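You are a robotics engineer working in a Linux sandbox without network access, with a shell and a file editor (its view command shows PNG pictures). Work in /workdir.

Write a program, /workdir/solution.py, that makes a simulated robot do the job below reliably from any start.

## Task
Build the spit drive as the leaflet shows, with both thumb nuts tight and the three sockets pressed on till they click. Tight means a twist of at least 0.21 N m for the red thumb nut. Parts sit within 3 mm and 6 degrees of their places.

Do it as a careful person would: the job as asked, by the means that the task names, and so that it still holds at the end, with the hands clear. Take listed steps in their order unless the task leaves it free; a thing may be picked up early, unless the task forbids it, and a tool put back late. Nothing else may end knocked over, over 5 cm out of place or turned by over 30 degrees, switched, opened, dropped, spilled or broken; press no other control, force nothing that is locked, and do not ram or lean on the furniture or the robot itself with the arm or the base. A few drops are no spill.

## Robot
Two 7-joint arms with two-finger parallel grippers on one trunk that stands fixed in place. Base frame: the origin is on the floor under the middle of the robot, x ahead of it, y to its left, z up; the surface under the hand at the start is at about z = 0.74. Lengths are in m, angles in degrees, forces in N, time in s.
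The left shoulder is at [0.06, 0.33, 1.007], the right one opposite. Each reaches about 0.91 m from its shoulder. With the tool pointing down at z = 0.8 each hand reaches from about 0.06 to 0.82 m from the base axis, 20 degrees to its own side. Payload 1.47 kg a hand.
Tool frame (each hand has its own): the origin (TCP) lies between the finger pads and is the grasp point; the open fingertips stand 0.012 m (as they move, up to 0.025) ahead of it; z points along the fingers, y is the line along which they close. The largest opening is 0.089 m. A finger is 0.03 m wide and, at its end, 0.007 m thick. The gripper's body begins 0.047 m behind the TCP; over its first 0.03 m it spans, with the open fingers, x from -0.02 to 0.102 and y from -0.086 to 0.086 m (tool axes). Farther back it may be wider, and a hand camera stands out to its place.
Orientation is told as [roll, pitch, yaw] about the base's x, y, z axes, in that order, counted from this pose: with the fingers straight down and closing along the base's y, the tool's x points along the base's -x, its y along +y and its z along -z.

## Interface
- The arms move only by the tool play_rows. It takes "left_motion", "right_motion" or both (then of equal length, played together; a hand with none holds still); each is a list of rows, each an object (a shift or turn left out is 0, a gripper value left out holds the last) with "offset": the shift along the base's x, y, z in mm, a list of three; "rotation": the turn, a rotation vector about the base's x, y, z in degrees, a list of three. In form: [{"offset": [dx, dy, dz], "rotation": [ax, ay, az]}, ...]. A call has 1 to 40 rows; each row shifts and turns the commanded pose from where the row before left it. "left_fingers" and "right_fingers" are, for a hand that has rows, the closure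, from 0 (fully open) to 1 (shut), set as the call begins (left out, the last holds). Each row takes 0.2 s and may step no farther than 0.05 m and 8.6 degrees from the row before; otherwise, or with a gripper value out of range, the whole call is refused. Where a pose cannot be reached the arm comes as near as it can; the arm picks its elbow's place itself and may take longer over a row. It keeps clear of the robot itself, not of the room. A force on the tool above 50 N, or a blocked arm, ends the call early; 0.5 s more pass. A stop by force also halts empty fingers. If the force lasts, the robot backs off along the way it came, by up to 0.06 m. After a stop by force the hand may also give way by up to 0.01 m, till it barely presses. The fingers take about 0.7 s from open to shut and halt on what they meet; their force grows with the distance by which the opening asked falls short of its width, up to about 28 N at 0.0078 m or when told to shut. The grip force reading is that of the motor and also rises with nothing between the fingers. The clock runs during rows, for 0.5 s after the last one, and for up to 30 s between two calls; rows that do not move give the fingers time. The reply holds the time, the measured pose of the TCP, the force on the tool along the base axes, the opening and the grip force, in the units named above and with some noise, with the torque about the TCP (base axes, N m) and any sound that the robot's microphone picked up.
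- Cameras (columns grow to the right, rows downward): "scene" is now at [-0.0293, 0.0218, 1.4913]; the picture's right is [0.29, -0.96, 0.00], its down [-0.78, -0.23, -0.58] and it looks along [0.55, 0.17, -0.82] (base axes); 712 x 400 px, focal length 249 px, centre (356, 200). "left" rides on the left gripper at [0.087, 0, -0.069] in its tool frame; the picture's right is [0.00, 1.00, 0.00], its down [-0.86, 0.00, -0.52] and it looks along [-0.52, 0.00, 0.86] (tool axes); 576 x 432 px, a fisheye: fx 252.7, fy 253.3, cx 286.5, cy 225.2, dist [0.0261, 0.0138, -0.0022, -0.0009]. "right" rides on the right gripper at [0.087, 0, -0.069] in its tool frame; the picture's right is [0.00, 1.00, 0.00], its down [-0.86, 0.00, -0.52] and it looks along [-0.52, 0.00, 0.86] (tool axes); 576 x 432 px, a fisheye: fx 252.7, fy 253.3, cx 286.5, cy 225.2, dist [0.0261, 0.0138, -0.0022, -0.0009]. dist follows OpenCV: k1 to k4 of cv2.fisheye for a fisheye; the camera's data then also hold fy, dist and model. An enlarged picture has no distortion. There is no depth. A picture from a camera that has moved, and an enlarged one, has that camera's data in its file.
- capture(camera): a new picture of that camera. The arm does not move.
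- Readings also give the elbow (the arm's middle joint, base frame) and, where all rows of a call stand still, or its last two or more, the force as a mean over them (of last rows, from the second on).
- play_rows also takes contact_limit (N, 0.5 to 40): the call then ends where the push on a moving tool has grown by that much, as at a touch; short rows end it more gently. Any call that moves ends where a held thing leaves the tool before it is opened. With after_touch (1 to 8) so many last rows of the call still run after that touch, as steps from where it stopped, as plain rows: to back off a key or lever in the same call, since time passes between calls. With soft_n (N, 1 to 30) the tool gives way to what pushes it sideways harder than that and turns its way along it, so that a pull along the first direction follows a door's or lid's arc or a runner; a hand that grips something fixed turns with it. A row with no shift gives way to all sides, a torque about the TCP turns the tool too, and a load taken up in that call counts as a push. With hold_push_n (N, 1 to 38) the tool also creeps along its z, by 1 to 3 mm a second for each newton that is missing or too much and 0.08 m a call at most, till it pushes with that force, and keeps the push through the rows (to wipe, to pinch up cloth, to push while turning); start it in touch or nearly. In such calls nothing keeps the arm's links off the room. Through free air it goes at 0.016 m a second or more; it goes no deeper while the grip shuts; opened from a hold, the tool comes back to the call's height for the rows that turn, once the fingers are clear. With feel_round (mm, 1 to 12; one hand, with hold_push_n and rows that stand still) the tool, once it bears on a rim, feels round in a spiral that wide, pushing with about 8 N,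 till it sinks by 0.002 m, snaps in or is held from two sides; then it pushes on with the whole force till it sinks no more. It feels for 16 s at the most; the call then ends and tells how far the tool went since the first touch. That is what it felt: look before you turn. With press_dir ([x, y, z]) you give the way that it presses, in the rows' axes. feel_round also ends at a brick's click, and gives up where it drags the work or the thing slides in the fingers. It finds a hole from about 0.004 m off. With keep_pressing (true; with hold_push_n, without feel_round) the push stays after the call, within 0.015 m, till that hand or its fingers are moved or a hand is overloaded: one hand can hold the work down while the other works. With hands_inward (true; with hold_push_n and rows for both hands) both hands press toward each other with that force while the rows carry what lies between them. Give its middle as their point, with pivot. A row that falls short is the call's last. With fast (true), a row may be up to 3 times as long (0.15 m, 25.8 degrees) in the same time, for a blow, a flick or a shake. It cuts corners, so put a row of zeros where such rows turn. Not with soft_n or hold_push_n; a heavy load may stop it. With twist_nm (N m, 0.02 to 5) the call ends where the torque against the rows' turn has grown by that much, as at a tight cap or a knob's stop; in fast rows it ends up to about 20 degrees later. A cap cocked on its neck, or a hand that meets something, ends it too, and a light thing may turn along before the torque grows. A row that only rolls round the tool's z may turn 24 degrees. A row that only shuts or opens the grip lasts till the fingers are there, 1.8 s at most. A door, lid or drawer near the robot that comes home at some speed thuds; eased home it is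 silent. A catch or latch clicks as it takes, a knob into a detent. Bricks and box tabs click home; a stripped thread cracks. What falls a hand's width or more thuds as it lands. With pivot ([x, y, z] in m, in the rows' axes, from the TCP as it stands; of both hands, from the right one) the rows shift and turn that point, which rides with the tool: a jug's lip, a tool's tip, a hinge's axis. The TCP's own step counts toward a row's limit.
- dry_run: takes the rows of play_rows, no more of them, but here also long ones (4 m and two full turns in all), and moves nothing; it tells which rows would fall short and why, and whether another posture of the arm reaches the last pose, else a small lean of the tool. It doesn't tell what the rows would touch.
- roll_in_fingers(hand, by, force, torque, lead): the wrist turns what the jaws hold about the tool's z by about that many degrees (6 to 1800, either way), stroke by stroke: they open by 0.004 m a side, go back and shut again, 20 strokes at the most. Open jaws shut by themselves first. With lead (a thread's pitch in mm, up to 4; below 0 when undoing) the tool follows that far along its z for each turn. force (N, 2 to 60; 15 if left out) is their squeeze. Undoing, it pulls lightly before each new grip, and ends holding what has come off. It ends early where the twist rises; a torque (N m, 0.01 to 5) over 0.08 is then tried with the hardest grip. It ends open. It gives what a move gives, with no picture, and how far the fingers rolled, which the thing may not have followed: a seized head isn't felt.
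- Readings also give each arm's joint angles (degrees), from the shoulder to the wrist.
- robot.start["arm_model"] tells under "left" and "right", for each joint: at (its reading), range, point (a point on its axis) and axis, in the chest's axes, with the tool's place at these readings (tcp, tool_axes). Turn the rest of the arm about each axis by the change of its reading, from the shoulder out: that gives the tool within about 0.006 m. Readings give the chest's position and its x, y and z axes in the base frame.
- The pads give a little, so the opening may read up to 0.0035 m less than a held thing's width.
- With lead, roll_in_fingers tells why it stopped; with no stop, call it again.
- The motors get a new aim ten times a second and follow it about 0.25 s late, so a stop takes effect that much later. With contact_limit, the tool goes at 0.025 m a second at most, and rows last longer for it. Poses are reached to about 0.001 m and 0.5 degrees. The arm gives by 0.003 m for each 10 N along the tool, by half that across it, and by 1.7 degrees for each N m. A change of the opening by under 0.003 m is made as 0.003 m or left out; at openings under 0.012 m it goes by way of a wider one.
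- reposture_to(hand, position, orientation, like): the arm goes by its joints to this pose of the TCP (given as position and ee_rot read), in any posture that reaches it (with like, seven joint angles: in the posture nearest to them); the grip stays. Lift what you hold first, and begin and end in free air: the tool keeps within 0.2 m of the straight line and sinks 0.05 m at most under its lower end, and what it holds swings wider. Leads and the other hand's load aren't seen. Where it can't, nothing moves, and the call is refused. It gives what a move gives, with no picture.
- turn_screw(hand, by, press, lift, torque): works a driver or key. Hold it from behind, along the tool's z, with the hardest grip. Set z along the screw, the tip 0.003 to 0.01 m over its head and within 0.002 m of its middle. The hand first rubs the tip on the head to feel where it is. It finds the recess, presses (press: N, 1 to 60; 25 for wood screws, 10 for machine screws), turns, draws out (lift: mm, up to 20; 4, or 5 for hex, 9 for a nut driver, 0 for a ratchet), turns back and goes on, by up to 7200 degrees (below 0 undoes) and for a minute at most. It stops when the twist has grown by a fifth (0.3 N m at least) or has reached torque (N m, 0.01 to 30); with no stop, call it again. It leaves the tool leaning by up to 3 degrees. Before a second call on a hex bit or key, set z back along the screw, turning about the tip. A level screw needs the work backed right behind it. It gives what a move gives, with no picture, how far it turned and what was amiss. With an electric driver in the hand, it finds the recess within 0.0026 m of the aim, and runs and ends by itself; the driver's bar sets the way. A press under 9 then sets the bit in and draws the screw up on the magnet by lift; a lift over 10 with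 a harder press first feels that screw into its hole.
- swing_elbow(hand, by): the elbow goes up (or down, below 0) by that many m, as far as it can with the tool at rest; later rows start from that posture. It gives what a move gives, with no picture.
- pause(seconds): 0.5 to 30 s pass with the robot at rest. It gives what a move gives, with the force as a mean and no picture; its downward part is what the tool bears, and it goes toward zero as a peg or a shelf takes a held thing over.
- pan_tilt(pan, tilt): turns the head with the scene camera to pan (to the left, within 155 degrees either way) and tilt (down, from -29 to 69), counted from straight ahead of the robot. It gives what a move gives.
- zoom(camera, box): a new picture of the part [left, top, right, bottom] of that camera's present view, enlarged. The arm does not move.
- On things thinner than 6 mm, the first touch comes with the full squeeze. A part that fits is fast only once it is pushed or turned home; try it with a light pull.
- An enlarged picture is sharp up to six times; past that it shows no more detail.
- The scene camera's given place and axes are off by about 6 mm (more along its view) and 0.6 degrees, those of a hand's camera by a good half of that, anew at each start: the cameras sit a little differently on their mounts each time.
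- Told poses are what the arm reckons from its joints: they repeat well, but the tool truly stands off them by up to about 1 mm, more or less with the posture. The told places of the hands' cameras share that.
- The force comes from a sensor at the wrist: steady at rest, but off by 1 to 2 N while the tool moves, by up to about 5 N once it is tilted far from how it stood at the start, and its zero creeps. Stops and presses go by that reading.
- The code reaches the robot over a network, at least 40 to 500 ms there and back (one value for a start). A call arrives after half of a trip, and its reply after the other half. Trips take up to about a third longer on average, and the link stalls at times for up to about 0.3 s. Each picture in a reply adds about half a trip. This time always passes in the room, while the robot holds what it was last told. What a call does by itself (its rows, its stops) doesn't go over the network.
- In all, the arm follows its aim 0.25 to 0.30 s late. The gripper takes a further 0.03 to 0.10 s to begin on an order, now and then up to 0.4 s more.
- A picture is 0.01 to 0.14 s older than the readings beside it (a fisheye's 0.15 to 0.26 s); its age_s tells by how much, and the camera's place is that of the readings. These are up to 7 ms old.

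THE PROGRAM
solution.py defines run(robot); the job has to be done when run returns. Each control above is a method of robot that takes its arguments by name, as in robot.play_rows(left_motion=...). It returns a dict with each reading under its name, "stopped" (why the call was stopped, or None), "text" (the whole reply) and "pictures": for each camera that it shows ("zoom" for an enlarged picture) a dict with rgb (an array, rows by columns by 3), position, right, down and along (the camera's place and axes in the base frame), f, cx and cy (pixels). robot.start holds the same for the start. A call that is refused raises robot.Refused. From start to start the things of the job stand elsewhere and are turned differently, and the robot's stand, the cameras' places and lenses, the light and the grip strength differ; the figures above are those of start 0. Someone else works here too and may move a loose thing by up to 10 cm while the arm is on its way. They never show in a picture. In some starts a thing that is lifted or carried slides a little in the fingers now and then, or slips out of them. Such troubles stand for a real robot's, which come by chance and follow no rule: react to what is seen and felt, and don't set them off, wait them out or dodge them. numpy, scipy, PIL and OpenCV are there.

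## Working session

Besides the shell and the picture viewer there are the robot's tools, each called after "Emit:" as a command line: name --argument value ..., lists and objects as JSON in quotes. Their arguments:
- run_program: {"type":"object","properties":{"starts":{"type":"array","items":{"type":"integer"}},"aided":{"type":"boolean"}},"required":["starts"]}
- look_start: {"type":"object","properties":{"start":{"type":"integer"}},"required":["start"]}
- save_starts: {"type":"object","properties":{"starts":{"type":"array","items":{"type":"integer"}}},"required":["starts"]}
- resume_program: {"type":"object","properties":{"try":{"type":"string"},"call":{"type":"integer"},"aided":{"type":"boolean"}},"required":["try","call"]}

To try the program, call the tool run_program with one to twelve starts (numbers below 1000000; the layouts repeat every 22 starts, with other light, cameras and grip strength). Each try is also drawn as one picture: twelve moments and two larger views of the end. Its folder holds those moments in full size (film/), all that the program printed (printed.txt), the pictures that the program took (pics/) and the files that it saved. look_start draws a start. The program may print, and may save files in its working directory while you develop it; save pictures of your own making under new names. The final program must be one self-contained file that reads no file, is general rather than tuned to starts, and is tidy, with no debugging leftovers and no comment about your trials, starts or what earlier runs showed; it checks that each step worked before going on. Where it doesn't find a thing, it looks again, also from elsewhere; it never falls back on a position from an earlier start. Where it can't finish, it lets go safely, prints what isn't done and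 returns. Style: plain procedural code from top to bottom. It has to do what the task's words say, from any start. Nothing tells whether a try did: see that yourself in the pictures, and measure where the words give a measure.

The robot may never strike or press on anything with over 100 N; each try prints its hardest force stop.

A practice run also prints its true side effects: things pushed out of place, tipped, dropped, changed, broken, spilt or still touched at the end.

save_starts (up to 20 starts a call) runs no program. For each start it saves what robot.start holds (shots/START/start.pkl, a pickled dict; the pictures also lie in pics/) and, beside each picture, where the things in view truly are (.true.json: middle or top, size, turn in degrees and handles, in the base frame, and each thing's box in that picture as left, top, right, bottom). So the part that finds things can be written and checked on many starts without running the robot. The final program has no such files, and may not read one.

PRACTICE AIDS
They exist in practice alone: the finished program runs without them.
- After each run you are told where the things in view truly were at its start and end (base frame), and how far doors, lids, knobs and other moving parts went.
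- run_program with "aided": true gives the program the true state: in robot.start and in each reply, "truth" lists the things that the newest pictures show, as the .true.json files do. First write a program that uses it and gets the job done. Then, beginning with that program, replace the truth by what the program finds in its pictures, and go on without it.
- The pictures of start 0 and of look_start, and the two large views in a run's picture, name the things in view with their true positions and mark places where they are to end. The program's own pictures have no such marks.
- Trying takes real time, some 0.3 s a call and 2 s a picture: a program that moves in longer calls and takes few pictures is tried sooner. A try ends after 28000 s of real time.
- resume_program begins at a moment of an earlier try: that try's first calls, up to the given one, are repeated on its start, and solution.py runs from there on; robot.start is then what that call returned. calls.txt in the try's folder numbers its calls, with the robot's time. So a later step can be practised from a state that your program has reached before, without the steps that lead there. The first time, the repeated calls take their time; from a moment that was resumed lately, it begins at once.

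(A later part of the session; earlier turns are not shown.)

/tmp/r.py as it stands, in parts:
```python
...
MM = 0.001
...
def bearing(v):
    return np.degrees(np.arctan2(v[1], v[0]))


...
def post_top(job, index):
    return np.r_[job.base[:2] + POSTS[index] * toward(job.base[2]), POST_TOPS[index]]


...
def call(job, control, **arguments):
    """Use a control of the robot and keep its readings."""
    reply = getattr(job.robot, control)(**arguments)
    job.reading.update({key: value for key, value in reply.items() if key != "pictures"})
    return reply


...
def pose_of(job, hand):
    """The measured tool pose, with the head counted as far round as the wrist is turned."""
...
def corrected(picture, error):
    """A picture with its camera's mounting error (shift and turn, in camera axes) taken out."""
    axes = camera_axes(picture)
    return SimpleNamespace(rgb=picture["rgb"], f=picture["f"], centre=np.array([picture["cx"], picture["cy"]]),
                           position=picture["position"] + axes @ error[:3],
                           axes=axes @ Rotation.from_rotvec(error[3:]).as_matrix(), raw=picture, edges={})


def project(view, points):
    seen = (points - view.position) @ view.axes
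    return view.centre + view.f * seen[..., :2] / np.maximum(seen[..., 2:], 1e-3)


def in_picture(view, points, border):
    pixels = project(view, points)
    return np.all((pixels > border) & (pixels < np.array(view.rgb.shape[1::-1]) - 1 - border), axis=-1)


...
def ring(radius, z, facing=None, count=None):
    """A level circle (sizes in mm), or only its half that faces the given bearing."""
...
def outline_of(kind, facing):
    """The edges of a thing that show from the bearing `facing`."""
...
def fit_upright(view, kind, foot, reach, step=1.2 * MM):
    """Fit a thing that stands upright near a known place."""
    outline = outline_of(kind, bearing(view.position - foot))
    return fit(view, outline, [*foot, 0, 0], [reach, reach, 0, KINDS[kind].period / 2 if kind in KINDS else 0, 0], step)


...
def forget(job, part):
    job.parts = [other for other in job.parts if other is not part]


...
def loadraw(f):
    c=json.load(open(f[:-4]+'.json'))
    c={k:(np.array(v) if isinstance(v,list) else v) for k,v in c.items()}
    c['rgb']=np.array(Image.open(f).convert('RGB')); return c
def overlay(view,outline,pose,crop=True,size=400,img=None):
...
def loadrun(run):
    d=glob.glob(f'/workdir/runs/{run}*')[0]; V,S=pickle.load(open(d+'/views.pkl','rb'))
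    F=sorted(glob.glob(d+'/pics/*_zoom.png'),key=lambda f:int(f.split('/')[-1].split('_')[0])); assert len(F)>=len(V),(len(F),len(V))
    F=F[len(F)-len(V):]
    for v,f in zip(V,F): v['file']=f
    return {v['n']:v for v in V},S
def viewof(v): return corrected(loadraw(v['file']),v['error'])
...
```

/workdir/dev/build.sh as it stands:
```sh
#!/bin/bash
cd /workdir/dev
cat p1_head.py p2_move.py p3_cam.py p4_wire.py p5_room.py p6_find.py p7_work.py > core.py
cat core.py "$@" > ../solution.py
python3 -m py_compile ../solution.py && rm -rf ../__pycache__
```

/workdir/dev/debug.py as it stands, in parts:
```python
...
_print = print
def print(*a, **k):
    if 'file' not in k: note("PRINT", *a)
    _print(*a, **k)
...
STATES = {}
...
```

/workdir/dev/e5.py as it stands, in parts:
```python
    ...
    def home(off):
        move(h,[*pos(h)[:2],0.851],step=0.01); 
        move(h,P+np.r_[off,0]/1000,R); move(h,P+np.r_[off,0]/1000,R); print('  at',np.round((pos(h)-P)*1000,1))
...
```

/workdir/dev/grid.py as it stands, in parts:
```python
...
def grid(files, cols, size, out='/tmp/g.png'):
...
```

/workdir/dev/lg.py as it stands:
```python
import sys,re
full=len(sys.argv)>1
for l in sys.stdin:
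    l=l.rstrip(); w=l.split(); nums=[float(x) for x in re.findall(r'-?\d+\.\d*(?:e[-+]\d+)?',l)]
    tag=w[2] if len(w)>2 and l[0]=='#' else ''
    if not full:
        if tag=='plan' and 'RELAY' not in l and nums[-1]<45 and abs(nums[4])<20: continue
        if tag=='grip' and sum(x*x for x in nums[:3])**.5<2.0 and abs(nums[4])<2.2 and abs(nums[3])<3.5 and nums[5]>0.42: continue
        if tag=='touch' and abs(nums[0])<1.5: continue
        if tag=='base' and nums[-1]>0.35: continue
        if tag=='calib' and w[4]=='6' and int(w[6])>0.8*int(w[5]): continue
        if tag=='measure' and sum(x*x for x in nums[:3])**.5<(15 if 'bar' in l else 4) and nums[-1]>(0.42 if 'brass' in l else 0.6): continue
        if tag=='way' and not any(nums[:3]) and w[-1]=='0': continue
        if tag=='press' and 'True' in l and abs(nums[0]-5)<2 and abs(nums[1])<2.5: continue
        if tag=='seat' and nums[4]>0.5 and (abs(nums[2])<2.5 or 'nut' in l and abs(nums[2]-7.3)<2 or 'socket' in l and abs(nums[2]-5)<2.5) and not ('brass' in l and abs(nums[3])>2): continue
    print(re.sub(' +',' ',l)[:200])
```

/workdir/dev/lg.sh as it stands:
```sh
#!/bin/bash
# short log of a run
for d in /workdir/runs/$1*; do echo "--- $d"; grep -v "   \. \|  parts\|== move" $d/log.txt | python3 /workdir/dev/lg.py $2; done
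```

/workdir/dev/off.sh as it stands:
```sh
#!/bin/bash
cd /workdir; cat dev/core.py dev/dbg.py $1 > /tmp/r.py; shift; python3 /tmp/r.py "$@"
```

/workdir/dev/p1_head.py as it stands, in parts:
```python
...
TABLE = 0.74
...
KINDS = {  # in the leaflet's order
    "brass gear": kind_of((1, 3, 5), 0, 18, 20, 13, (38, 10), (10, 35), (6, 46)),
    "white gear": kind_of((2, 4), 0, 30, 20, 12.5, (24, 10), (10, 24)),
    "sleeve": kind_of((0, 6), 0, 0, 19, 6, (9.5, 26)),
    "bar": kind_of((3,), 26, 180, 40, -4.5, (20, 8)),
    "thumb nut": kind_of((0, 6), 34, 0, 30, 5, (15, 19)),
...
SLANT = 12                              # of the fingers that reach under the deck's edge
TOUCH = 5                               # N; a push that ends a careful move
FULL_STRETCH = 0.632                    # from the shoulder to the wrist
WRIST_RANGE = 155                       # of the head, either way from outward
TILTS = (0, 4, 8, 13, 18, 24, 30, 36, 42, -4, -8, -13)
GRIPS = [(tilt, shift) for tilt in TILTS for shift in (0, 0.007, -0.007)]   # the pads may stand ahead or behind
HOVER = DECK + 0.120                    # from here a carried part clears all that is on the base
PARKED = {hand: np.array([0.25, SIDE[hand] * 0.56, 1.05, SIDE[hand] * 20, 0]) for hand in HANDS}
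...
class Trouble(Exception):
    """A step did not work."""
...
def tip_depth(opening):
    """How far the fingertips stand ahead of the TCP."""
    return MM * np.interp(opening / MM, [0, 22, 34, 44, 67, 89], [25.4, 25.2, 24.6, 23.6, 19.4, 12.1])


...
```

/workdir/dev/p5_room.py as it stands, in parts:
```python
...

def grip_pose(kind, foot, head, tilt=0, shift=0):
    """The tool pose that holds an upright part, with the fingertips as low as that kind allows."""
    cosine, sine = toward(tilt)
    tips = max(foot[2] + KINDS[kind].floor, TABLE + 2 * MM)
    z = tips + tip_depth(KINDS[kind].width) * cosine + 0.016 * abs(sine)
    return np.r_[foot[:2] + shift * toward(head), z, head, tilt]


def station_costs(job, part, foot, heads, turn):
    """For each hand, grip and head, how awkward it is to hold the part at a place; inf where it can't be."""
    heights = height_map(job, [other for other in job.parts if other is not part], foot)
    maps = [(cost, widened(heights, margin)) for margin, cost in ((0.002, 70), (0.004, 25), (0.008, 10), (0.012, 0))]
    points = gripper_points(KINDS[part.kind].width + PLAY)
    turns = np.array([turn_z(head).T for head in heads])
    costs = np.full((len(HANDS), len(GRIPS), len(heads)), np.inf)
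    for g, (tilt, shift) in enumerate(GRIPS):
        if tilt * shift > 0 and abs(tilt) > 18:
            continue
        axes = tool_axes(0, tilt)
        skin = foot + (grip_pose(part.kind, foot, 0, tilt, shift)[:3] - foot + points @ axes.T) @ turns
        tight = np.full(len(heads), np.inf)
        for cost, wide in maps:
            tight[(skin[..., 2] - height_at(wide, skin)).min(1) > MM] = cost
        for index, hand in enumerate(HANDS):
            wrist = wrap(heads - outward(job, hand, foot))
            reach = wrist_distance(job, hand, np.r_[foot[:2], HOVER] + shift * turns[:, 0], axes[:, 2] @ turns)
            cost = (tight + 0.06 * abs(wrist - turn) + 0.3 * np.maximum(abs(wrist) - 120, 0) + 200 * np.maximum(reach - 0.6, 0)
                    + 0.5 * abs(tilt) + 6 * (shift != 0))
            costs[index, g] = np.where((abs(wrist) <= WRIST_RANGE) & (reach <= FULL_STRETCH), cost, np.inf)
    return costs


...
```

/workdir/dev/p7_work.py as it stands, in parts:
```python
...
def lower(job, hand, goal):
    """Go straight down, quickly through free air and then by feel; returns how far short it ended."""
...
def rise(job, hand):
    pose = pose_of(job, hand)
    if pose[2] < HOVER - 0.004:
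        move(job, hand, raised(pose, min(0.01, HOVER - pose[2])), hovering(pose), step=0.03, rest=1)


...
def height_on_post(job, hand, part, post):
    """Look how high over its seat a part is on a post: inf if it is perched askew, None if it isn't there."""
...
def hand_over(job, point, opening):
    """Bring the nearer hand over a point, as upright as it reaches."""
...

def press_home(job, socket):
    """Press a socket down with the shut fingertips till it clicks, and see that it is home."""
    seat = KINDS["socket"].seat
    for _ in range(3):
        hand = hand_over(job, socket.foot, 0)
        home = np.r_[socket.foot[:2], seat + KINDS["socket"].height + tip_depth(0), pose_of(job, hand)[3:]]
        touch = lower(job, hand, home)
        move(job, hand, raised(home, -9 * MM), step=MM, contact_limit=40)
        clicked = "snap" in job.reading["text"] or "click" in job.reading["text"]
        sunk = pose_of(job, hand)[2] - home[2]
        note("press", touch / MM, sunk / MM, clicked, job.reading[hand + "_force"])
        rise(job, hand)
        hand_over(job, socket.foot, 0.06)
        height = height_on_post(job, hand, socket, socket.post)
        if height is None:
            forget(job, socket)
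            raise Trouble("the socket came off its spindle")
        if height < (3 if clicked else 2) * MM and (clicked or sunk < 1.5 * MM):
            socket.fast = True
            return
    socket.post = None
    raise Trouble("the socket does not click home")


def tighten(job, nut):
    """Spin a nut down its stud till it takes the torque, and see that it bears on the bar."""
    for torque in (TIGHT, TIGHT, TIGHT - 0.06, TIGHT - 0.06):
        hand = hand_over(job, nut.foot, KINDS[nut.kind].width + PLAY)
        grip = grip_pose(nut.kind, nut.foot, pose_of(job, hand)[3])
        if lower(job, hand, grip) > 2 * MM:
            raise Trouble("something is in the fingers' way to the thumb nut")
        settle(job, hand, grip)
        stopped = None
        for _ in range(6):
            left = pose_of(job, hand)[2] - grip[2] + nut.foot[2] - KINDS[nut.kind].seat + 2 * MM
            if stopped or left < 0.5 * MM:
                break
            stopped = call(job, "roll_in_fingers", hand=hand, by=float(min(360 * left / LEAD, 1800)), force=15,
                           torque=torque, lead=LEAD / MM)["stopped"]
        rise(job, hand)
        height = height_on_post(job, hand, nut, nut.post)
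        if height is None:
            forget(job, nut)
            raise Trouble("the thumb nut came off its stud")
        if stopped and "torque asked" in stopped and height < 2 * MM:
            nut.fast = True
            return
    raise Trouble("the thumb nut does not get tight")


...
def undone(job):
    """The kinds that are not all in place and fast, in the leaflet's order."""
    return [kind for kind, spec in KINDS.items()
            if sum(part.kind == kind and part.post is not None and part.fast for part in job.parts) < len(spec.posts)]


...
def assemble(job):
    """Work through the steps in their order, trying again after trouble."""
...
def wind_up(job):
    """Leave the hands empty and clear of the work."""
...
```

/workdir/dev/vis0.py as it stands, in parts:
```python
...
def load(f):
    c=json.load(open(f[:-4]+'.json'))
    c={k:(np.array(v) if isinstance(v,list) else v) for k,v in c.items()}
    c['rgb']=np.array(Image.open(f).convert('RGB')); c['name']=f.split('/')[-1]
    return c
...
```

```bash
cd /workdir; grep "calib\| base " runs/019_*/log.txt | cut -c1-200; cat > /tmp/a.py <<'EOF'
def note(*a): print(*a)
V,S=loadrun('019_start10')
ns=[n for n in V if V[n]['camera']=='left' and n<=44]; print(ns)
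ns=ns[1:] if len(ns)>6 else ns
st=pickle.loads(S[50]); job=SimpleNamespace(**st)
ims=[]
for n in ns:
    v=corrected(loadraw(V[n]['file']),job.camera_error['left']); im=v.rgb.copy()
    job.base=job.bases['left']
    for post in range(7):
        top=post_top(job,post)
        if in_picture(v,top,30):
            pose,q=fit_upright(v,'stud' if post in (0,6) else 'pin',top,0.004,0.7*MM)
            print(n,post,(pose[:3]-top)/MM,round(q,2),np.linalg.norm(project(v,pose[:3])-project(v,top)).round(1))
            im=overlay(v,outline_of('stud' if post in (0,6) else 'pin',bearing(v.position-top)),[*top,0,0] and np.r_[top,0,0],crop=False,img=im)
    f=f'/tmp/c{n}.png'; Image.fromarray(im).save(f); ims.append(f)
grid(ims,3,576)
print(job.bases, job.camera_error)
EOF
cat dev/grid.py; dev/off.sh /tmp/a.py
```

```text
runs/019_start10/log.txt:#13 24s base [-8.   2.5] 90.26 0.38
runs/019_start10/log.txt:#24 41s calib right 6 19 19 [-0.316 -0.145  4.236 -1.34  -1.957  1.776] [575.828   9.366  90.088]
runs/019_start10/log.txt:#33 64s base [-5.5  1.5] 90.51 0.38
runs/019_start10/log.txt:#44 82s calib left 6 21 16 [  0.471   3.227   4.734  -2.036 -11.257   2.86 ] [575.631   8.218  89.852]
runs/019_start12/log.txt:#13 20s base [18.5 -0.5] 90.21 0.57
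runs/019_start12/log.txt:#24 33s calib right 6 19 19 [ 0.189  0.859  2.148 -0.701  3.332  6.065] [625.729  10.54   89.89 ]
runs/019_start12/log.txt:#33 54s base [-1.5  5.5] 89.89 0.38
runs/019_start12/log.txt:#44 68s calib left 6 23 21 [-2.769 -0.891  5.474  5.229  3.302  6.508] [625.426  11.214  90.106]
import sys, numpy as np
from PIL import Image, ImageDraw
def grid(files, cols, size, out='/tmp/g.png'):
    ims=[Image.open(f).convert('RGB') if isinstance(f,str) else Image.fromarray(f) for f in files]
    rows=(len(ims)+cols-1)//cols
    hmax=max(int(i.height*size/i.width) for i in ims)
    G=Image.new('RGB',(cols*size,rows*hmax))
    for k,i in enumerate(ims):
        j=i.resize((size,int(i.height*size/i.width)),Image.LANCZOS)
        if isinstance(files[k],str): ImageDraw.Draw(j).text((2,2),files[k].split('/')[-1],fill=(255,255,0))
        G.paste(j,((k%cols)*size,(k//cols)*hmax))
    G.save(out)
if __name__=='__main__':
    grid(sys.argv[3:],int(sys.argv[1]),int(sys.argv[2]))
[33, 34, 36, 38, 40, 42, 44]
34 3 [0.18 0.   0.  ] 0.49 0.5
34 4 [0.18 0.18 0.  ] 0.51 0.7
34 5 [-0.09  0.26  0.  ] 0.48 0.7
34 6 [-0.26  0.35  0.  ] 0.44 1.1
36 1 [-0.09 -0.09  0.  ] 0.48 0.4
36 2 [-0.18  0.    0.  ] 0.47 0.4
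36 3 [ 0.18 -0.17  0.  ] 0.49 0.5
36 4 [-0.61 -2.1   0.  ] 0.65 2.6
36 5 [-0.88 -3.59  0.  ] 0.63 3.4
38 4 [-0.09  0.    0.  ] 0.81 0.2
38 5 [-0.18 -0.17  0.  ] 0.81 0.6
38 6 [-0.26 -0.26  0.  ] 0.37 0.9
40 2 [0.26 0.   0.  ] 0.83 0.6
40 3 [0.35 0.09 0.  ] 0.81 0.8
40 4 [ 0.53 -0.09  0.  ] 0.43 1.2
42 2 [-5.43  4.38  0.  ] 0.13 10.2
42 3 [-0.09 -1.49  0.  ] 0.68 1.7
42 4 [-0.09  0.    0.  ] 0.58 0.2
42 5 [0.   0.17 0.  ] 0.69 0.3
42 6 [0.   0.09 0.  ] 0.7 0.2
44 0 [-0.35 -2.62  0.  ] 0.7 3.0
44 1 [-0.88 -0.88  0.  ] 0.48 2.2
44 2 [0.09 0.09 0.  ] 0.76 0.3
44 3 [ 0.09 -0.44  0.  ] 0.58 1.3
{'right': array([ 0.58,  0.01, 90.09]), 'left': array([ 0.58,  0.01, 89.85])} {'left': array([ 0.  ,  0.  ,  0.  , -0.  , -0.01,  0.  ]), 'right': array([-0., -0.,  0., -0., -0.,  0.]), 'scene': array([0., 0., 0., 0., 0., 0.])}
```

```bash
cd /workdir; ls /tmp/c3*.png /tmp/c4*.png 2>/dev/null; ls -la /tmp/g.png
```

```text
/tmp/c34.png
/tmp/c36.png
/tmp/c38.png
/tmp/c40.png
/tmp/c42.png
/tmp/c44.png
-rw-r--r-- 1 agent agent 2304676 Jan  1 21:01 /tmp/g.png
```

View /tmp/g.png

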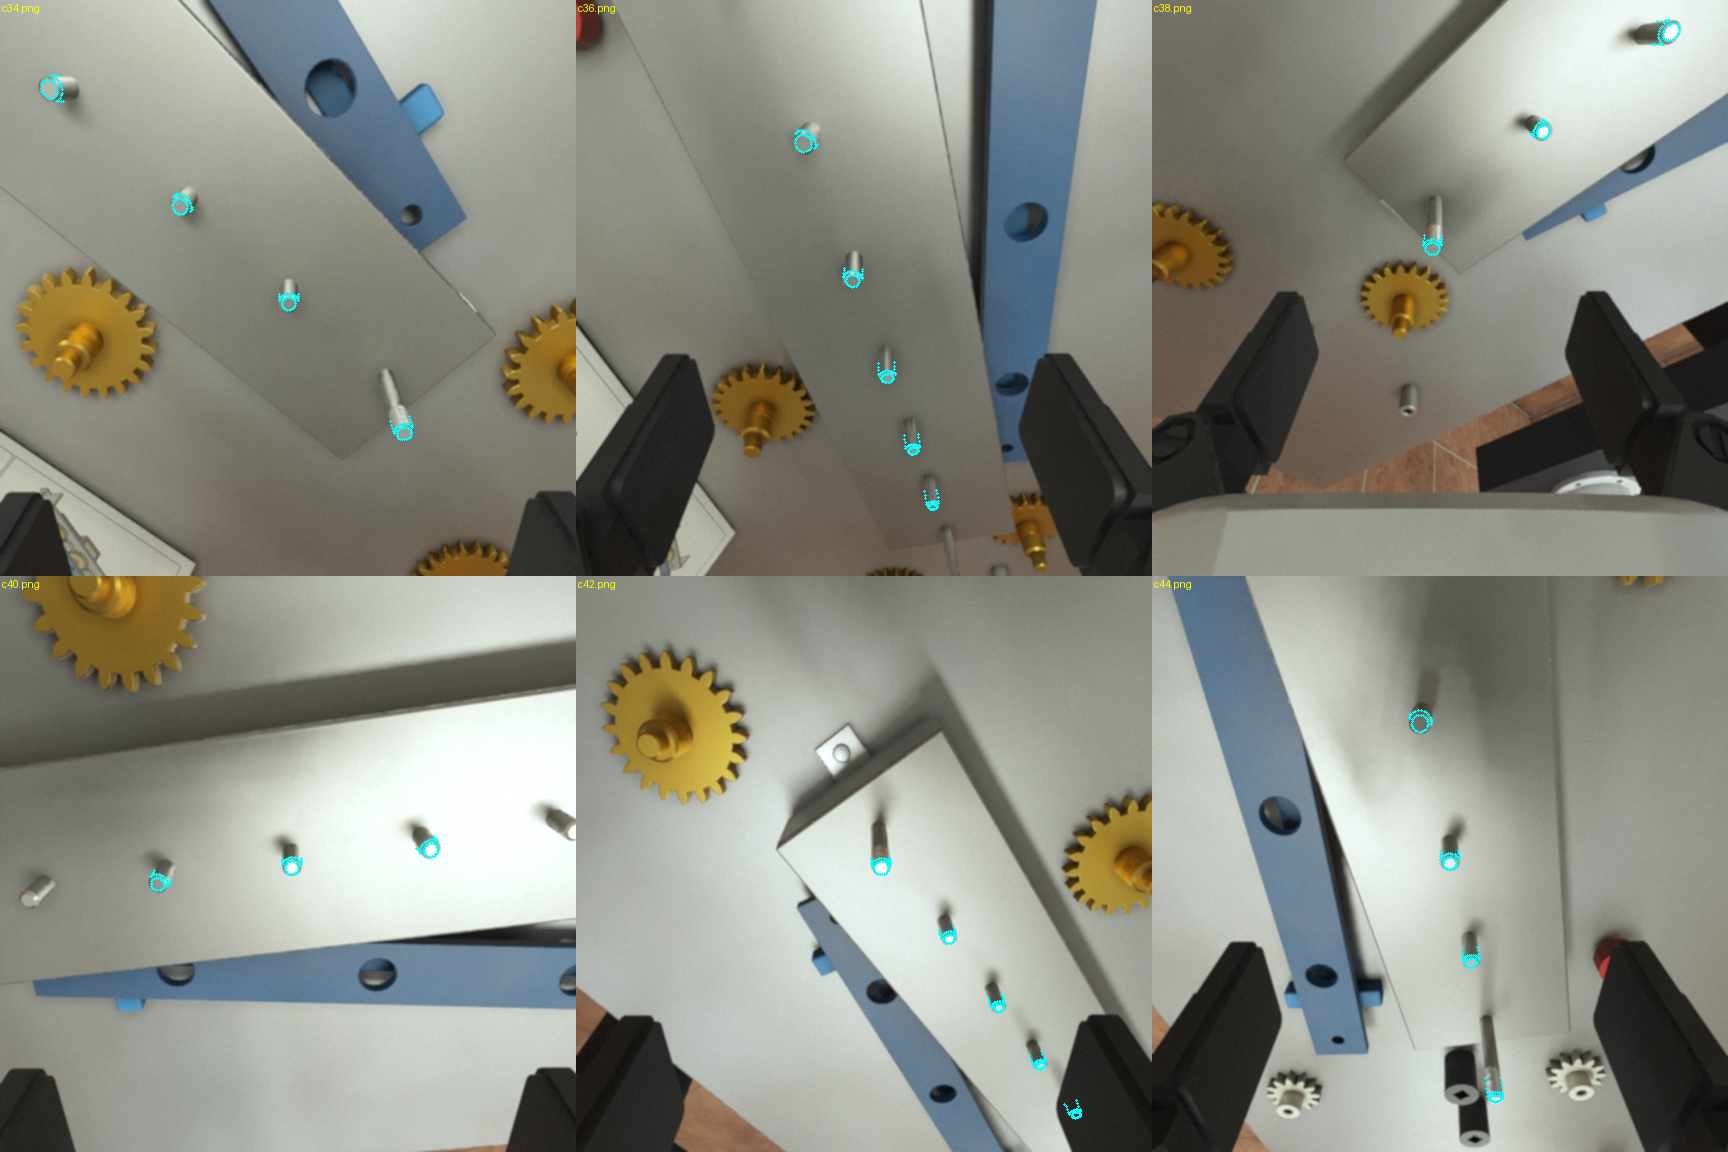

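```bash
cd /workdir/dev; python3 - <<'EOF'
s=open('p1_head.py').read()
s=s.replace('''GRIPS = [(tilt, shift) for tilt in TILTS for shift in (0, 0.007, -0.007)]   # the pads may stand ahead or behind
''','''GRIPS = ([(tilt, shift, 0) for tilt in TILTS for shift in (0, 0.007, -0.007)]   # the pads may stand ahead or behind,
         + [(tilt, 0, 0.006) for tilt in (0, 4, -4)])                           # or higher than usual
''')
s=s.replace('''TOUCH = 5                               # N; a push that ends a careful move
''','''TOUCH = 5                               # N; a push that ends a careful move
FIRM = 41                               # N; the most that a socket is pressed with
''')
open('p1_head.py','w').write(s)

s=open('p5_room.py').read()
s=s.replace('def grip_pose(kind, foot, head, tilt=0, shift=0):','def grip_pose(kind, foot, head, tilt=0, shift=0, higher=0):')
s=s.replace('tips = max(foot[2] + KINDS[kind].floor, TABLE + 2 * MM)','tips = max(foot[2] + KINDS[kind].floor + higher, TABLE + 2 * MM)')
s=s.replace('for g, (tilt, shift) in enumerate(GRIPS):','for g, (tilt, shift, higher) in enumerate(GRIPS):')
s=s.replace('grip_pose(part.kind, foot, 0, tilt, shift)[:3]','grip_pose(part.kind, foot, 0, *GRIPS[g])[:3]')
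s=s.replace('+ 0.5 * abs(tilt) + 6 * (shift != 0))','+ 0.5 * abs(tilt) + 6 * (shift != 0) + 45 * (higher != 0))')
open('p5_room.py','w').write(s)

s=open('p7_work.py').read()
old=s[s.index('def press_home(job, socket):'):s.index('def tighten(job, nut):')]
new='''def push_till_click(job, hand):
    """Push down step by step, giving way to side forces, and ease off again; returns whether it clicked."""
    zero, pushed, clicked = np.array(job.reading[hand + "_force"]), np.zeros(3), False
    force = np.zeros(3)
    while not clicked and force[2] < FIRM and pushed[2] > -45:
        step = np.r_[0.25 * force[:2], -3 if force[2] < 12 else -1.5]
        reply = call(job, "play_rows", **{hand + "_motion": [{"offset": step.tolist()}]})
        clicked, force = "snap" in reply["text"] or "click" in reply["text"], reply[hand + "_force"] - zero
        if reply["stopped"]:
            return clicked
        pushed += step
    note("push", pushed, force, clicked)
    call(job, "play_rows", **{hand + "_motion": [{"offset": (-pushed / 3).tolist()}] * 3})
    return clicked


def press_home(job, socket):
    """Press a socket down with the shut fingertips till it clicks, and see that it is home."""
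    top = KINDS["socket"].seat + KINDS["socket"].height
    for _ in range(3):
        hand = hand_over(job, socket.foot, 0)
        proud = lower(job, hand, np.r_[socket.foot[:2], top + tip_depth(0) - 2 * MM, pose_of(job, hand)[3:]]) - 2 * MM
        clicked = push_till_click(job, hand)
        note("press", proud / MM, clicked)
        rise(job, hand)
        hand_over(job, socket.foot, 0.06)
        height = height_on_post(job, hand, socket, socket.post)
        if height is None:
            forget(job, socket)
            raise Trouble("the socket came off its spindle")
        if height < (3.5 if clicked else 2) * MM and (clicked or proud < 2 * MM):
            socket.fast = True
            return
    socket.post = None
    raise Trouble("the socket does not click home")


'''
s=s.replace(old,new)
open('p7_work.py','w').write(s)
EOF
cat > x_resume.py <<'EOF'
# ======== resume from a saved state (dev only)
import sys
RESUME = ("RUN", 0)
def run(robot):
    V, S = pickle.load(open(f"/workdir/runs/{RESUME[0]}/views.pkl", "rb"))
    job = SimpleNamespace(**pickle.loads(S[RESUME[1]]))
    job.robot, job.reading = robot, dict(robot.start)
    job.lens = pickle.load(open(f"/workdir/runs/{RESUME[0]}/lens.pkl", "rb"))
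    JOB[0] = job
    call(job, "pause", seconds=0.5)
    try:
        try: assemble(job)
        except (Trouble, robot.Refused) as trouble: print(f"Giving up: {trouble}.")
        wind_up(job); print("undone", undone(job))
    except Exception: note("EXC", traceback.format_exc()); _print(traceback.format_exc()[-300:])
    pickle.dump((VIEWS, STATES), open("views.pkl", "wb"))
EOF
ls /workdir/shots | head -30; grep -n "^299\|^300\|^298\| 299\b" /workdir/runs/019_start12/calls.txt | head; sed -n 1,4p /workdir/runs/019_start12/calls.txt | cut -c1-200; grep "== move_part socket" /workdir/runs/019_start12/log.txt | head -2
```

```text
0
1
10
11
12
13
14
15
16
17
18
19
2
3
4
5
6
7
8
9
186:186 299.0 s play_rows
298:298 754.2 s zoom
299:299 758.9 s play_rows
300:300 759.0 s zoom
1 3.5 s reposture_to
2 6.6 s reposture_to
3 7.7 s pan_tilt
4 7.8 s capture
#298 754s == move_part socket 0
#335 829s == move_part socket 50
```

```bash
cd /workdir/dev; python3 - <<'EOF'
s=open('x_resume.py').read()
s=s.replace('''pickle.load(open(f"/workdir/runs/{RESUME[0]}/lens.pkl", "rb"))''','''dict(pickle.load(open(f"/workdir/shots/{int(RESUME[0].split('start')[1].split('_')[0]) % 22 % 20}/start.pkl", "rb"))["pictures"])''')
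open('x_resume.py','w').write(s)
EOF
cat > res.sh <<'EOF'
#!/bin/bash
# res.sh RUNFOLDER CALL : build a solution that goes on from the state saved at that call
cd /workdir/dev; sed "s/^RESUME = .*/RESUME = (\"$1\", $2)/" x_resume.py > /tmp/x_res.py; ./build.sh debug.py /tmp/x_res.py $3
EOF
chmod +x res.sh; ./res.sh 019_start12 298
```

```text
(no output)
```

Emit:
resume_program --try "019_start12" --call 298 --aided true

```text
start 12: the program ran to its end; ended at 1797 s after 606 calls; force stops 1, the hardest at 50 N; side effects: none; picture: runs/020_start12/film.png
truly, at the start (base frame, m): large brass gear middle [0.618, 0.482, 0.763], turned 68.0 degrees; large brass gear middle [0.71, 0.186, 0.763], turned 34.0 degrees; large brass gear middle [0.596, 0.323, 0.763], turned 111.0 degrees; small white gear middle [0.768, 0.032, 0.752], turned -116.0 degrees; spacer sleeve middle [0.734, 0.32, 0.753], turned 82.0 degrees; small white gear middle [0.67, -0.347, 0.752], turned -31.0 degrees; spacer sleeve middle [0.525, 0.024, 0.753], turned 100.0 degrees; blue bearing bar middle [0.454, -0.077, 0.758], turned -90.0 degrees; red thumb nut middle [0.702, -0.178, 0.749], turned -93.0 degrees; red thumb nut middle [0.492, -0.335, 0.749], turned 60.0 degrees; black spit socket middle [0.51, -0.394, 0.756], turned 2.0 degrees; black spit socket middle [0.553, -0.487, 0.756], turned 34.0 degrees; black spit socket middle [0.854, -0.274, 0.756], turned 105.0 degrees; bar rest middle [0.454, -0.077, 0.747], turned -90.0 degrees
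truly, at the end (base frame, m): large brass gear middle [0.625, 0.123, 0.813], turned 37.0 degrees; large brass gear middle [0.625, -0.103, 0.813], turned 145.0 degrees; large brass gear middle [0.625, 0.01, 0.813], turned 91.0 degrees; small white gear middle [0.625, 0.067, 0.802], turned -107.0 degrees; spacer sleeve middle [0.625, 0.188, 0.803], turned 25.0 degrees; small white gear middle [0.625, -0.046, 0.802], turned -16.0 degrees; spacer sleeve middle [0.625, -0.168, 0.803], turned 157.0 degrees; blue bearing bar middle [0.625, 0.01, 0.82], turned -90.0 degrees; red thumb nut middle [0.625, 0.188, 0.833], turned -34.0 degrees; red thumb nut middle [0.625, -0.168, 0.833], turned 63.0 degrees; black spit socket middle [0.625, 0.01, 0.841], turned 0.0 degrees; black spit socket middle [0.728, -0.205, 0.753], turned -68.0 degrees; black spit socket middle [0.625, 0.123, 0.841], turned 91.0 degrees
the right hand was stopped on its way: stopped in row 9 (right hand): the held thing left the tool; the commanded pose is now the measured one; trying again
no loose socket is to be seen; trying again
no loose socket is to be seen; trying again
no loose socket is to be seen; trying again
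no loose socket is to be seen; trying again
no loose socket is to be seen; trying again
no loose socket is to be seen; trying again
no loose socket is to be seen; trying again
no loose socket is to be seen; trying again
no loose socket is to be seen; trying again
no loose socket is to be seen; trying again
Giving up: no loose socket is to be seen.
undone ['socket']
```

```bash
cd /workdir; dev/lg.sh 020 full | head -40 | cut -c1-200; grep -n "stopped in row 9\|passed its limit" runs/020_start12/log.txt | cut -c1-330; ls runs/020_start12/film | head -20
```

```text
--- /workdir/runs/020_start12
#3 760s measure socket [ 3. -1.275 0. ] 0.91
#3 760s plan socket 5 right [ 0.855 -0.273 0.778 8.907 30. ] [ 0.626 0.124 0.868 -6.11 30. ] 36.16
#13 774s grip socket [-0.169 0.788 1.237] 1.44 0.00 0.77 [0.774 0.774 0.774]
#19 782s touch 5.90
#20 784s help 0 5.90
#21 789s help 1 0.90
#24 791s seat socket [ 0.2 -1.3 3.6] 1.00 0.62 [ 1.687 -1.781 7.938] 0.86
#36 810s press 5.50 True
#39 812s seat socket [ 0.5 -0.7 1.4] 0.78 0.97 [-0.469 -0.375 0.063] 0.97
#42 820s measure socket [0.15 0.15 0. ] 0.96
#42 820s plan socket 3 right [ 0.511 -0.393 0.773 -3.115 0. ] [ 0.625 0.011 0.863 -5.894 0. ] 3.25
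#52 836s grip socket [-1.181 0.844 -0.956] 0.18 0.00 0.90 [0.899 0.893 0.893]
#56 842s touch 3.10
#57 844s help 0 1.40
#58 844s touch 0.40
#61 847s seat socket [ 0.3 -0.3 5.6] 0.18 0.91 [ 0.094 -0.281 5.313] 0.91
#74 868s push [ -3.275 4. -19.5 ] [ 1.1 0. 17. ] True
#75 869s press 4.80 True
#78 872s seat socket [-0.2 -0.2 0.6] 0.28 0.96 [-0.188 -0.188 0.625] 0.96
#81 880s measure socket [ 0.15 -0.3 0. ] 0.95
#81 880s plan socket 1 right [ 0.554 -0.487 0.773 -19.617 0. ] [ 0.626 -0.102 0.863 36.106 0. ] 2.64
#88 892s PRINT the right hand was stopped on its way: stopped in row 9 (right hand): the held thing left the tool; the commanded pose is now the measured one; trying again
#90 894s seat socket [ 1. -0.2 7.6] 43.60 0.11 [ 8.25 -5.438 -2.937] 0.18
#135 974s PRINT no loose socket is to be seen; trying again
#137 977s seat socket [ 1.6 -0.2 8. ] 44.56 0.10 [ 7.406 -3.656 0.25 ] 0.14
#182 1057s PRINT no loose socket is to be seen; trying again
#184 1060s seat socket [1.3 0.2 8.2] -44.48 0.10 [ 6.937 -5.625 -3.687] 0.15
#229 1138s PRINT no loose socket is to be seen; trying again
#231 1142s seat socket [1.5 0. 8.8] 44.88 0.11 [ 8.437 -5.156 -2.187] 0.17
#276 1222s PRINT no loose socket is to be seen; trying again
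#278 1225s seat socket [0.6 0. 6.8] 44.48 0.11 [ 8.062 -4.969 -3.312] 0.17
#323 1304s PRINT no loose socket is to be seen; trying again
#325 1308s seat socket [0.9 0.1 7.2] 43.84 0.09 [ 6.656 -5.812 -4.25 ] 0.14
#370 1385s PRINT no loose socket is to be seen; trying again
#372 1389s seat socket [ 1.7 -0.1 7.6] 44.88 0.11 [ 7.125 -3.563 0.062] 0.14
#417 1468s PRINT no loose socket is to be seen; trying again
#419 1471s seat socket [ 0.2 -0.5 5.6] -44.88 0.10 [ 7.031 -4.125 -0.125] 0.14
#464 1549s PRINT no loose socket is to be seen; trying again
#466 1552s seat socket [0.7 0. 6.5] -44.80 0.11 [ 7.313 -3.563 0.437] 0.15
42:#36 810s    . play l 1 {} [624.4 125.8 881.5 -20.2   0.7] F [0.1, 0.5, 0.5] w 0.00 J [-11  35  40  91 -25  62  15] ['heard: snap', 'stopped in row 1 (left hand): the force on the tool passed its limit at 50 N (the readings are from after the ']
106:#88 892s    . play r 12 {} [ 614.6 -156.9  909.    28.    -0.1] F [-0.4, 0.0, -0.1] w 0.00 J [146 -82 -76  89 -82 104  28] ['heard: thud', 'stopped in row 9 (right hand): the held thing left the tool; the commanded pose is now the measured one']
107:#88 892s PRINT the right hand was stopped on its way: stopped in row 9 (right hand): the held thing left the tool; the commanded pose is now the measured one; trying again
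00_0s.png
01_103s.png
02_263s.png
03_808s.png
04_985s.png
05_1150s.png
06_1301s.png
07_1395s.png
08_1477s.png
09_1560s.png
10_1644s.png
11_1797s.png
```

View /workdir/runs/020_start12/film.png

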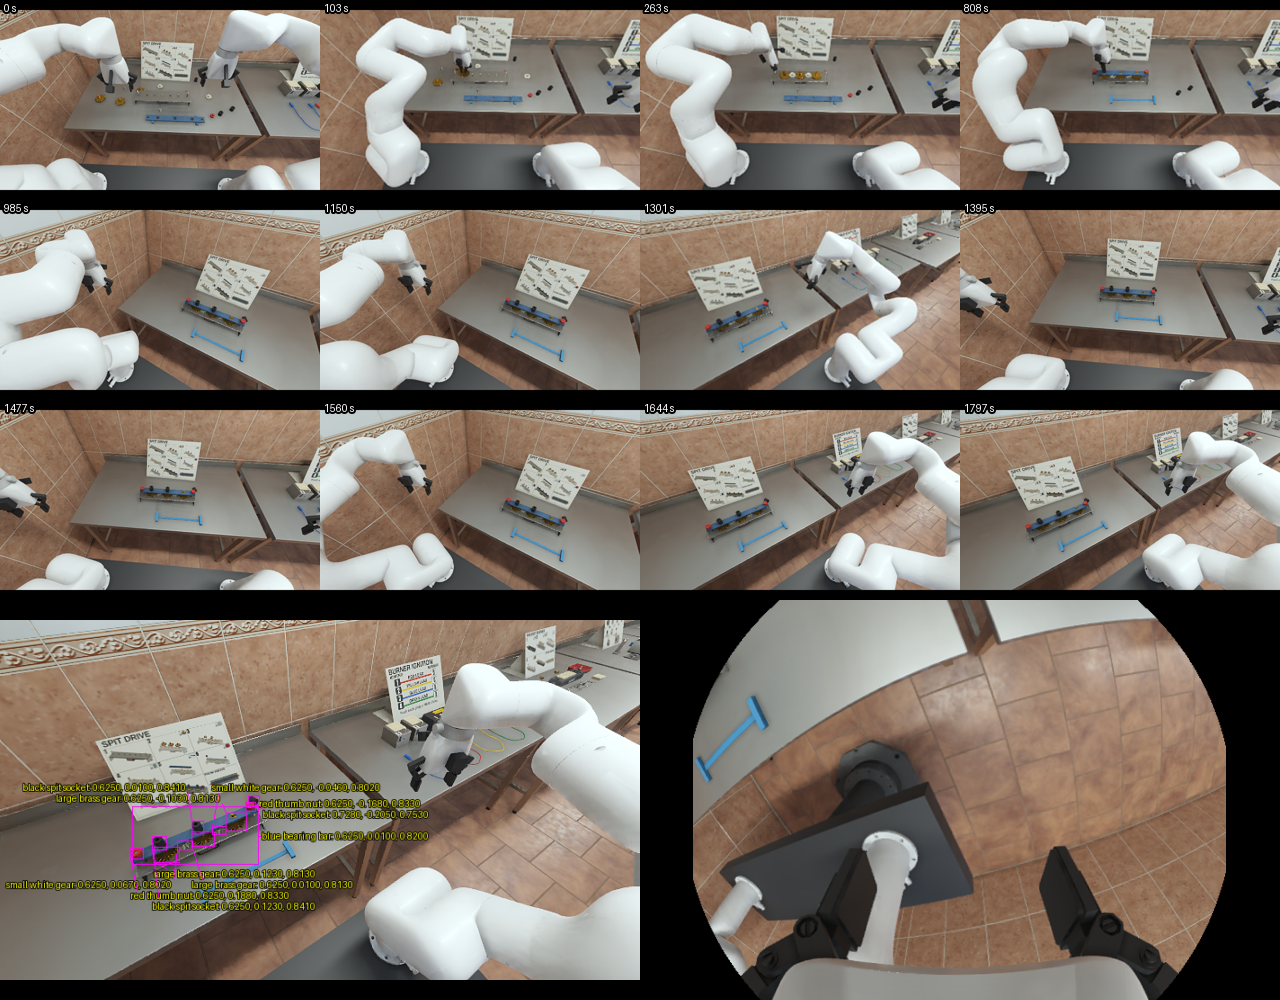

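```bash
cd /workdir; grep -H "left the tool\|thud\|slipped" runs/01[3-9]*/log.txt runs/02*/log.txt | cut -c1-300; echo; grep -H " grip " runs/01[3-9]*/log.txt runs/02*/log.txt | python3 -c "
import sys,re
from collections import Counter
c=Counter()
for l in sys.stdin:
    run=l.split('/')[1]; c[run]+=1
    n=[float(x) for x in re.findall(r'-?\d+\.\d*(?:e[-+]\d+)?',l.split('grip')[1])]
    if sum(x*x for x in n[:3])**.5>2.6 or abs(n[4])>3: print(run,c[run],l.split(':',1)[1].strip()[:120])
print(c)"; n=$(grep -n "slipped" runs/019_start12/log.txt | cut -d: -f1); sed -n "$((n-8)),$((n+6))p" runs/019_start12/log.txt | cut -c1-220; grep -B9 "^#88 " runs/020_start12/log.txt | cut -c1-200 | head -12
```

```text
runs/019_start12/log.txt:#642 1313s    . play l 4 {} [ 626.   123.8  911.4 -120.3    0.1] F [0.2, 0.4, 0.5] w 0.00 J [ -3  31  30  88 -16  65 -90] ['stopped in row 4 (left hand): the held thing left the tool; the commanded pose is now the measured one']
runs/019_start12/log.txt:#642 1313s PRINT the socket slipped out of the fingers; trying again
runs/020_start12/log.txt:#88 892s    . play r 12 {} [ 614.6 -156.9  909.    28.    -0.1] F [-0.4, 0.0, -0.1] w 0.00 J [146 -82 -76  89 -82 104  28] ['heard: thud', 'stopped in row 9 (right hand): the held thing left the tool; the commanded pose is now the measured one']
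runs/020_start12/log.txt:#88 892s PRINT the right hand was stopped on its way: stopped in row 9 (right hand): the held thing left the tool; the commanded pose is now the measured one; trying again

013_start4 3 #97 182s grip brass gear [ 4.468  0.3   -8.696] 1.02 -10.18 0.26
016_start12 3 #82 143s grip brass gear [4.459 1.181 0.21 ] -1.59 -18.55 0.70
016_start12 7 #164 282s grip sleeve [-5.185 -0.169 -4.972] 0.00 -5.45 0.65
016_start12 9 #179 300s grip sleeve [2.561 0.225 3.796] 0.00 5.24 0.82
016_start12 15 #308 824s grip socket [-2.171  0.956 -1.125] 4.31 0.36 0.86
016_start12 19 #366 917s grip socket [-1.609  1.35  -1.687] -0.54 0.36 0.82
016_start12 25 #417 1001s grip socket [-2.323  0.506 -1.125] -0.36 0.18 0.81
016_start12 29 #449 1048s grip socket [-1.913  1.069 -1.519] 0.18 0.00 0.78
016_start12 31 #470 1080s grip socket [-2.132  0.056 -2.249] 1.08 0.54 0.83
016_start12 34 #498 1124s grip socket [-2.002  0.9   -1.8  ] 0.18 0.36 0.82
016_start12 40 #552 1208s grip socket [-1.688  1.181 -1.631] -1.08 0.00 0.79
016_start18 12 #243 469s grip sleeve [-6.04   0.9   -3.272] 0.00 3.93 0.71
016_start18 13 #252 483s grip sleeve [4.25  0.9   1.646] 0.00 -2.18 0.75
016_start18 14 #261 496s grip sleeve [-5.1    0.956 -2.494] 0.00 3.49 0.67
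016_start6 4 #100 177s grip white gear [ 1.135  1.35  -3.459] -0.00 -3.18 0.51
016_start8 4 #104 184s grip white gear [-9.276 -1.181 -6.391] -5.36 2.78 0.49
016_start8 5 #114 200s grip white gear [ 6.766 -0.844  6.525] 5.75 -0.40 0.62
016_start8 6 #130 226s grip white gear [-4.266 -1.013 -3.821] -1.19 1.19 0.53
016_start8 8 #148 250s grip white gear [ 2.015 -1.013  3.178] 2.78 3.18 0.62
016_start8 10 #180 300s grip sleeve [-1.118 -1.013  0.845] 0.00 6.11 0.86
019_start12 3 #99 154s grip brass gear [3.042 0.675 0.273] 2.06 -13.95 0.68 [0.346 0.682 0.704]
019_start12 19 #568 1200s grip socket [-2.633  1.181 -1.433] 0.00 2.89 0.84 [0.715 0.844 0.844]
Counter({'016_start12': 42, '016_start18': 23, '019_start12': 21, '016_start6': 17, '016_start8': 14, '013_start4': 13, '019_start10': 7, '020_start12': 2})
#635 1303s plan socket 5 left [   0.626    0.124    0.862 -120.481    0.   ] [   0.625    0.124    0.863 -119.894    0.   ] 0.06 
#636 1305s    . play l 1 {'left_fingers': 0.58} [ 625.6  123.8  910.4 -120.3   -0.3] F [0.3, 0.5, 0.4] w 0.04 J [ -3  31  30  88 -17  65 -90] 
#637 1308s    . play l 2 {'contact_limit': 5} [ 625.7  124.5  861.5 -120.8    0.4] F [0.5, 0.4, 0.4] w 0.04 J [ -3  35  29  91 -18  59 -90] 
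#638 1309s    . play l 1 {'contact_limit': 5} [ 625.5  124.7  861.3 -120.3    0.1] F [0.3, 0.2, 0.2] w 0.04 J [ -3  34  28  92 -18  58 -89] 
#639 1309s    . play l 1 {'contact_limit': 5} [ 625.4  124.5  862.4 -120.8   -0.3] F [0.5, 0.2, 0.4] w 0.04 J [ -3  34  28  92 -19  59 -89] 
#640 1310s    . play l 1 {'contact_limit': 5} [ 626.2  123.7  861.7 -120.3    0.4] F [0.1, 0.2, 0.5] w 0.04 J [ -3  35  29  91 -18  59 -89] 
#641 1311s    . play l 1 {'left_fingers': 1.0} [ 625.4  124.   861.5 -120.3    0.4] F [-2.1, 1.4, 0.6] w 0.03 J [ -3  35  29  91 -18  59 -89] 
#642 1313s    . play l 4 {} [ 626.   123.8  911.4 -120.3    0.1] F [0.2, 0.4, 0.5] w 0.00 J [ -3  31  30  88 -16  65 -90] ['stopped in row 4 (left hand): the held thing left the tool; the commanded pose is now the measur
#642 1313s PRINT the socket slipped out of the fingers; trying again
#643 1317s    . play l 18 {} [ 249.   559.6 1050.1   20.1    0.1] F [0.6, -0.1, 0.4] w 0.00 J [-49 -36  -1 135   0  81 -30] 
#644 1321s    . play r 18 {'right_fingers': 0.33} [ 624.9 -101.8  910.3   22.     0.1] F [0.0, 0.0, -0.2] w 0.06 J [ 51  35 -39  85  23  68 -14] 
#645 1321s seat socket [1.1 0.1 7.8] 43.82 0.10 [ 7.781  7.781 -6.125] 0.17
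#646 1326s    . play r 16 {} [ 251.6 -559.4 1050.   -19.9   -0.3] F [0.1, 0.2, -0.1] w 0.06 J [ 20 -58 -43 132 -35  97  10] 
#647 1331s    . play l 20 {'left_fingers': 0.33} [625.3  10.3 909.3 -29.4   0. ] F [0.3, 0.2, 0.1] w 0.06 J [  5  46  40  70 -29  74  14] 
#648 1331s seat socket [ 0.3 -0.6  6.3] 44.90 0.12 [-0.844 -0.375  4.375] 0.12
#81 880s measure socket [ 0.15 -0.3   0.  ] 0.95
#81 880s   parts so(554,-487,0.95)
#81 880s plan socket 1 right [  0.554  -0.487   0.773 -19.617   0.   ] [ 0.626 -0.102  0.863 36.106  0.   ] 2.64 
#82 882s    . play r 1 {'right_fingers': 0.58} [ 553.3 -487.7  909.8  -19.7    0.1] F [-0.1, 0.1, 0.0] w 0.04 J [102 -90 -68 105 -84 111  48] 
#83 883s    . play r 3 {} [ 554.  -485.7  826.2  -19.7   -0.2] F [-0.1, -0.1, 0.1] w 0.04 J [100 -96 -77 110 -91 105  48] 
#84 886s    . play r 2 {'contact_limit': 5} [ 553.5 -486.7  773.2  -19.3    0.1] F [-0.1, 0.0, 0.1] w 0.04 J [ 97 -97 -84 111 -94  98  47] 
#85 887s    . play r 1 {'contact_limit': 5} [ 553.5 -486.5  772.6  -19.8    0.1] F [-0.2, 0.0, -0.1] w 0.04 J [ 97 -97 -84 111 -95  98  48] 
#86 888s    . play r 1 {'right_fingers': 1.0} [ 553.5 -486.5  772.6  -19.8    0.1] F [-0.1, -0.1, 0.1] w 0.03 J [ 97 -97 -84 111 -95  98  48] 
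#87 890s    . play r 7 {} [ 554.2 -486.7  910.7  -19.8   -0.2] F [-0.4, -0.1, -0.4] w 0.03 J [102 -87 -70 104 -82 108  48] 
#88 892s    . play r 12 {} [ 614.6 -156.9  909.    28.    -0.1] F [-0.4, 0.0, -0.1] w 0.00 J [146 -82 -76  89 -82 104  28] ['heard: thud', 'stopped in row 9 (right hand): the held thing left the tool;
#88 892s PRINT the right hand was stopped on its way: stopped in row 9 (right hand): the held thing left the tool; the commanded pose is now the measured one; trying again
```

```bash
cd /workdir; cat > /tmp/a.py <<'EOF'
V,S=loadrun('020_start12')
ims=[]
for n,v in V.items():
    if 88<n<136:
        t=[x for x in (v['truth'] or []) if 'socket' in str(x)[:80]]
        view=viewof(v); P=np.array([.728,-.205,.753])
        vis=in_picture(view,P,5)
        print(n,v['camera'],vis,project(view,P).round(), round(view.f/np.linalg.norm(P-view.position)/1000,2))
        if vis: ims.append(overlay(view,ring(40,0),np.r_[P,0],size=300))
print(json.dumps(V[90]['truth'])[:1500])
grid(ims,4,300)
import pickle
st=pickle.load(open('/workdir/shots/0/start.pkl','rb'))
for h in ('left','right'): print(h,st['arm_model'][h]['range'])
EOF
dev/off.sh /tmp/a.py
```

```text
90 right False [ 901. -150.] 3.6
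94 scene True [572.  84.] 0.97
97 scene False [1048.  342.] 1.02
100 scene True [158. 152.] 1.03
102 left True [539. 372.] 0.55
104 left False [746. 438.] 0.37
106 left False [806. 264.] 0.35
108 left True [515. 134.] 0.51
111 right True [360. 415.] 0.7
113 right True [142. 413.] 0.64
115 right True [105. 215.] 0.57
117 right True [414. 223.] 0.61
120 left False [415. 594.] 0.5
122 left False [394. 756.] 0.34
124 left False [530. 737.] 0.33
126 left True [565. 502.] 0.46
129 right True [310. 467.] 0.68
131 right True [227. 258.] 0.68
133 right True [410. 164.] 0.58
135 right True [480. 453.] 0.57
[{"name": "large brass gear", "centre": [0.625, 0.123, 0.813], "size": [0.076, 0.076, 0.046], "yaw": 37.0, "tilt": 0, "foot_top_z": [0.79, 0.836]}, {"name": "large brass gear", "centre": [0.625, -0.103, 0.813], "size": [0.076, 0.076, 0.046], "yaw": 145.0, "tilt": 0, "foot_top_z": [0.79, 0.836]}, {"name": "large brass gear", "centre": [0.625, 0.01, 0.813], "size": [0.076, 0.076, 0.046], "yaw": 91.0, "tilt": 0, "foot_top_z": [0.79, 0.836]}, {"name": "small white gear", "centre": [0.625, 0.067, 0.802], "size": [0.048, 0.048, 0.024], "yaw": -107.0, "tilt": 0, "foot_top_z": [0.79, 0.814]}, {"name": "spacer sleeve", "centre": [0.625, 0.188, 0.803], "size": [0.019, 0.019, 0.026], "yaw": 25.0, "tilt": 0, "foot_top_z": [0.79, 0.816]}, {"name": "small white gear", "centre": [0.625, -0.046, 0.802], "size": [0.048, 0.048, 0.024], "yaw": -16.0, "tilt": 0, "foot_top_z": [0.79, 0.814]}, {"name": "spacer sleeve", "centre": [0.625, -0.168, 0.803], "size": [0.019, 0.019, 0.026], "yaw": 157.0, "tilt": 0, "foot_top_z": [0.79, 0.816]}, {"name": "blue bearing bar", "centre": [0.625, 0.01, 0.82], "size": [0.39, 0.04, 0.008], "yaw": -90.0, "tilt": 0, "foot_top_z": [0.816, 0.824]}, {"name": "red thumb nut",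 "centre": [0.625, 0.188, 0.833], "size": [0.03, 0.03, 0.019], "yaw": -34.0, "tilt": 0, "foot_top_z": [0.824, 0.843]}, {"name": "red thumb nut", "centre": [0.625, -0.168, 0.833], "size": [0.03, 0.03, 0.019], "yaw": 63.0, "tilt": 0, "foot_top_z": [0.824, 0.843]}, {"name": "black spit socket", "centr
left [[-175.0, 175.0], [-116.0, 118.0], [-175.0, 175.0], [-3.0, 181.0], [-175.0, 175.0], [-95.0, 178.0], [-175.0, 175.0]]
right [[-175.0, 175.0], [-116.0, 118.0], [-175.0, 175.0], [-3.0, 181.0], [-175.0, 175.0], [-95.0, 178.0], [-175.0, 175.0]]
```

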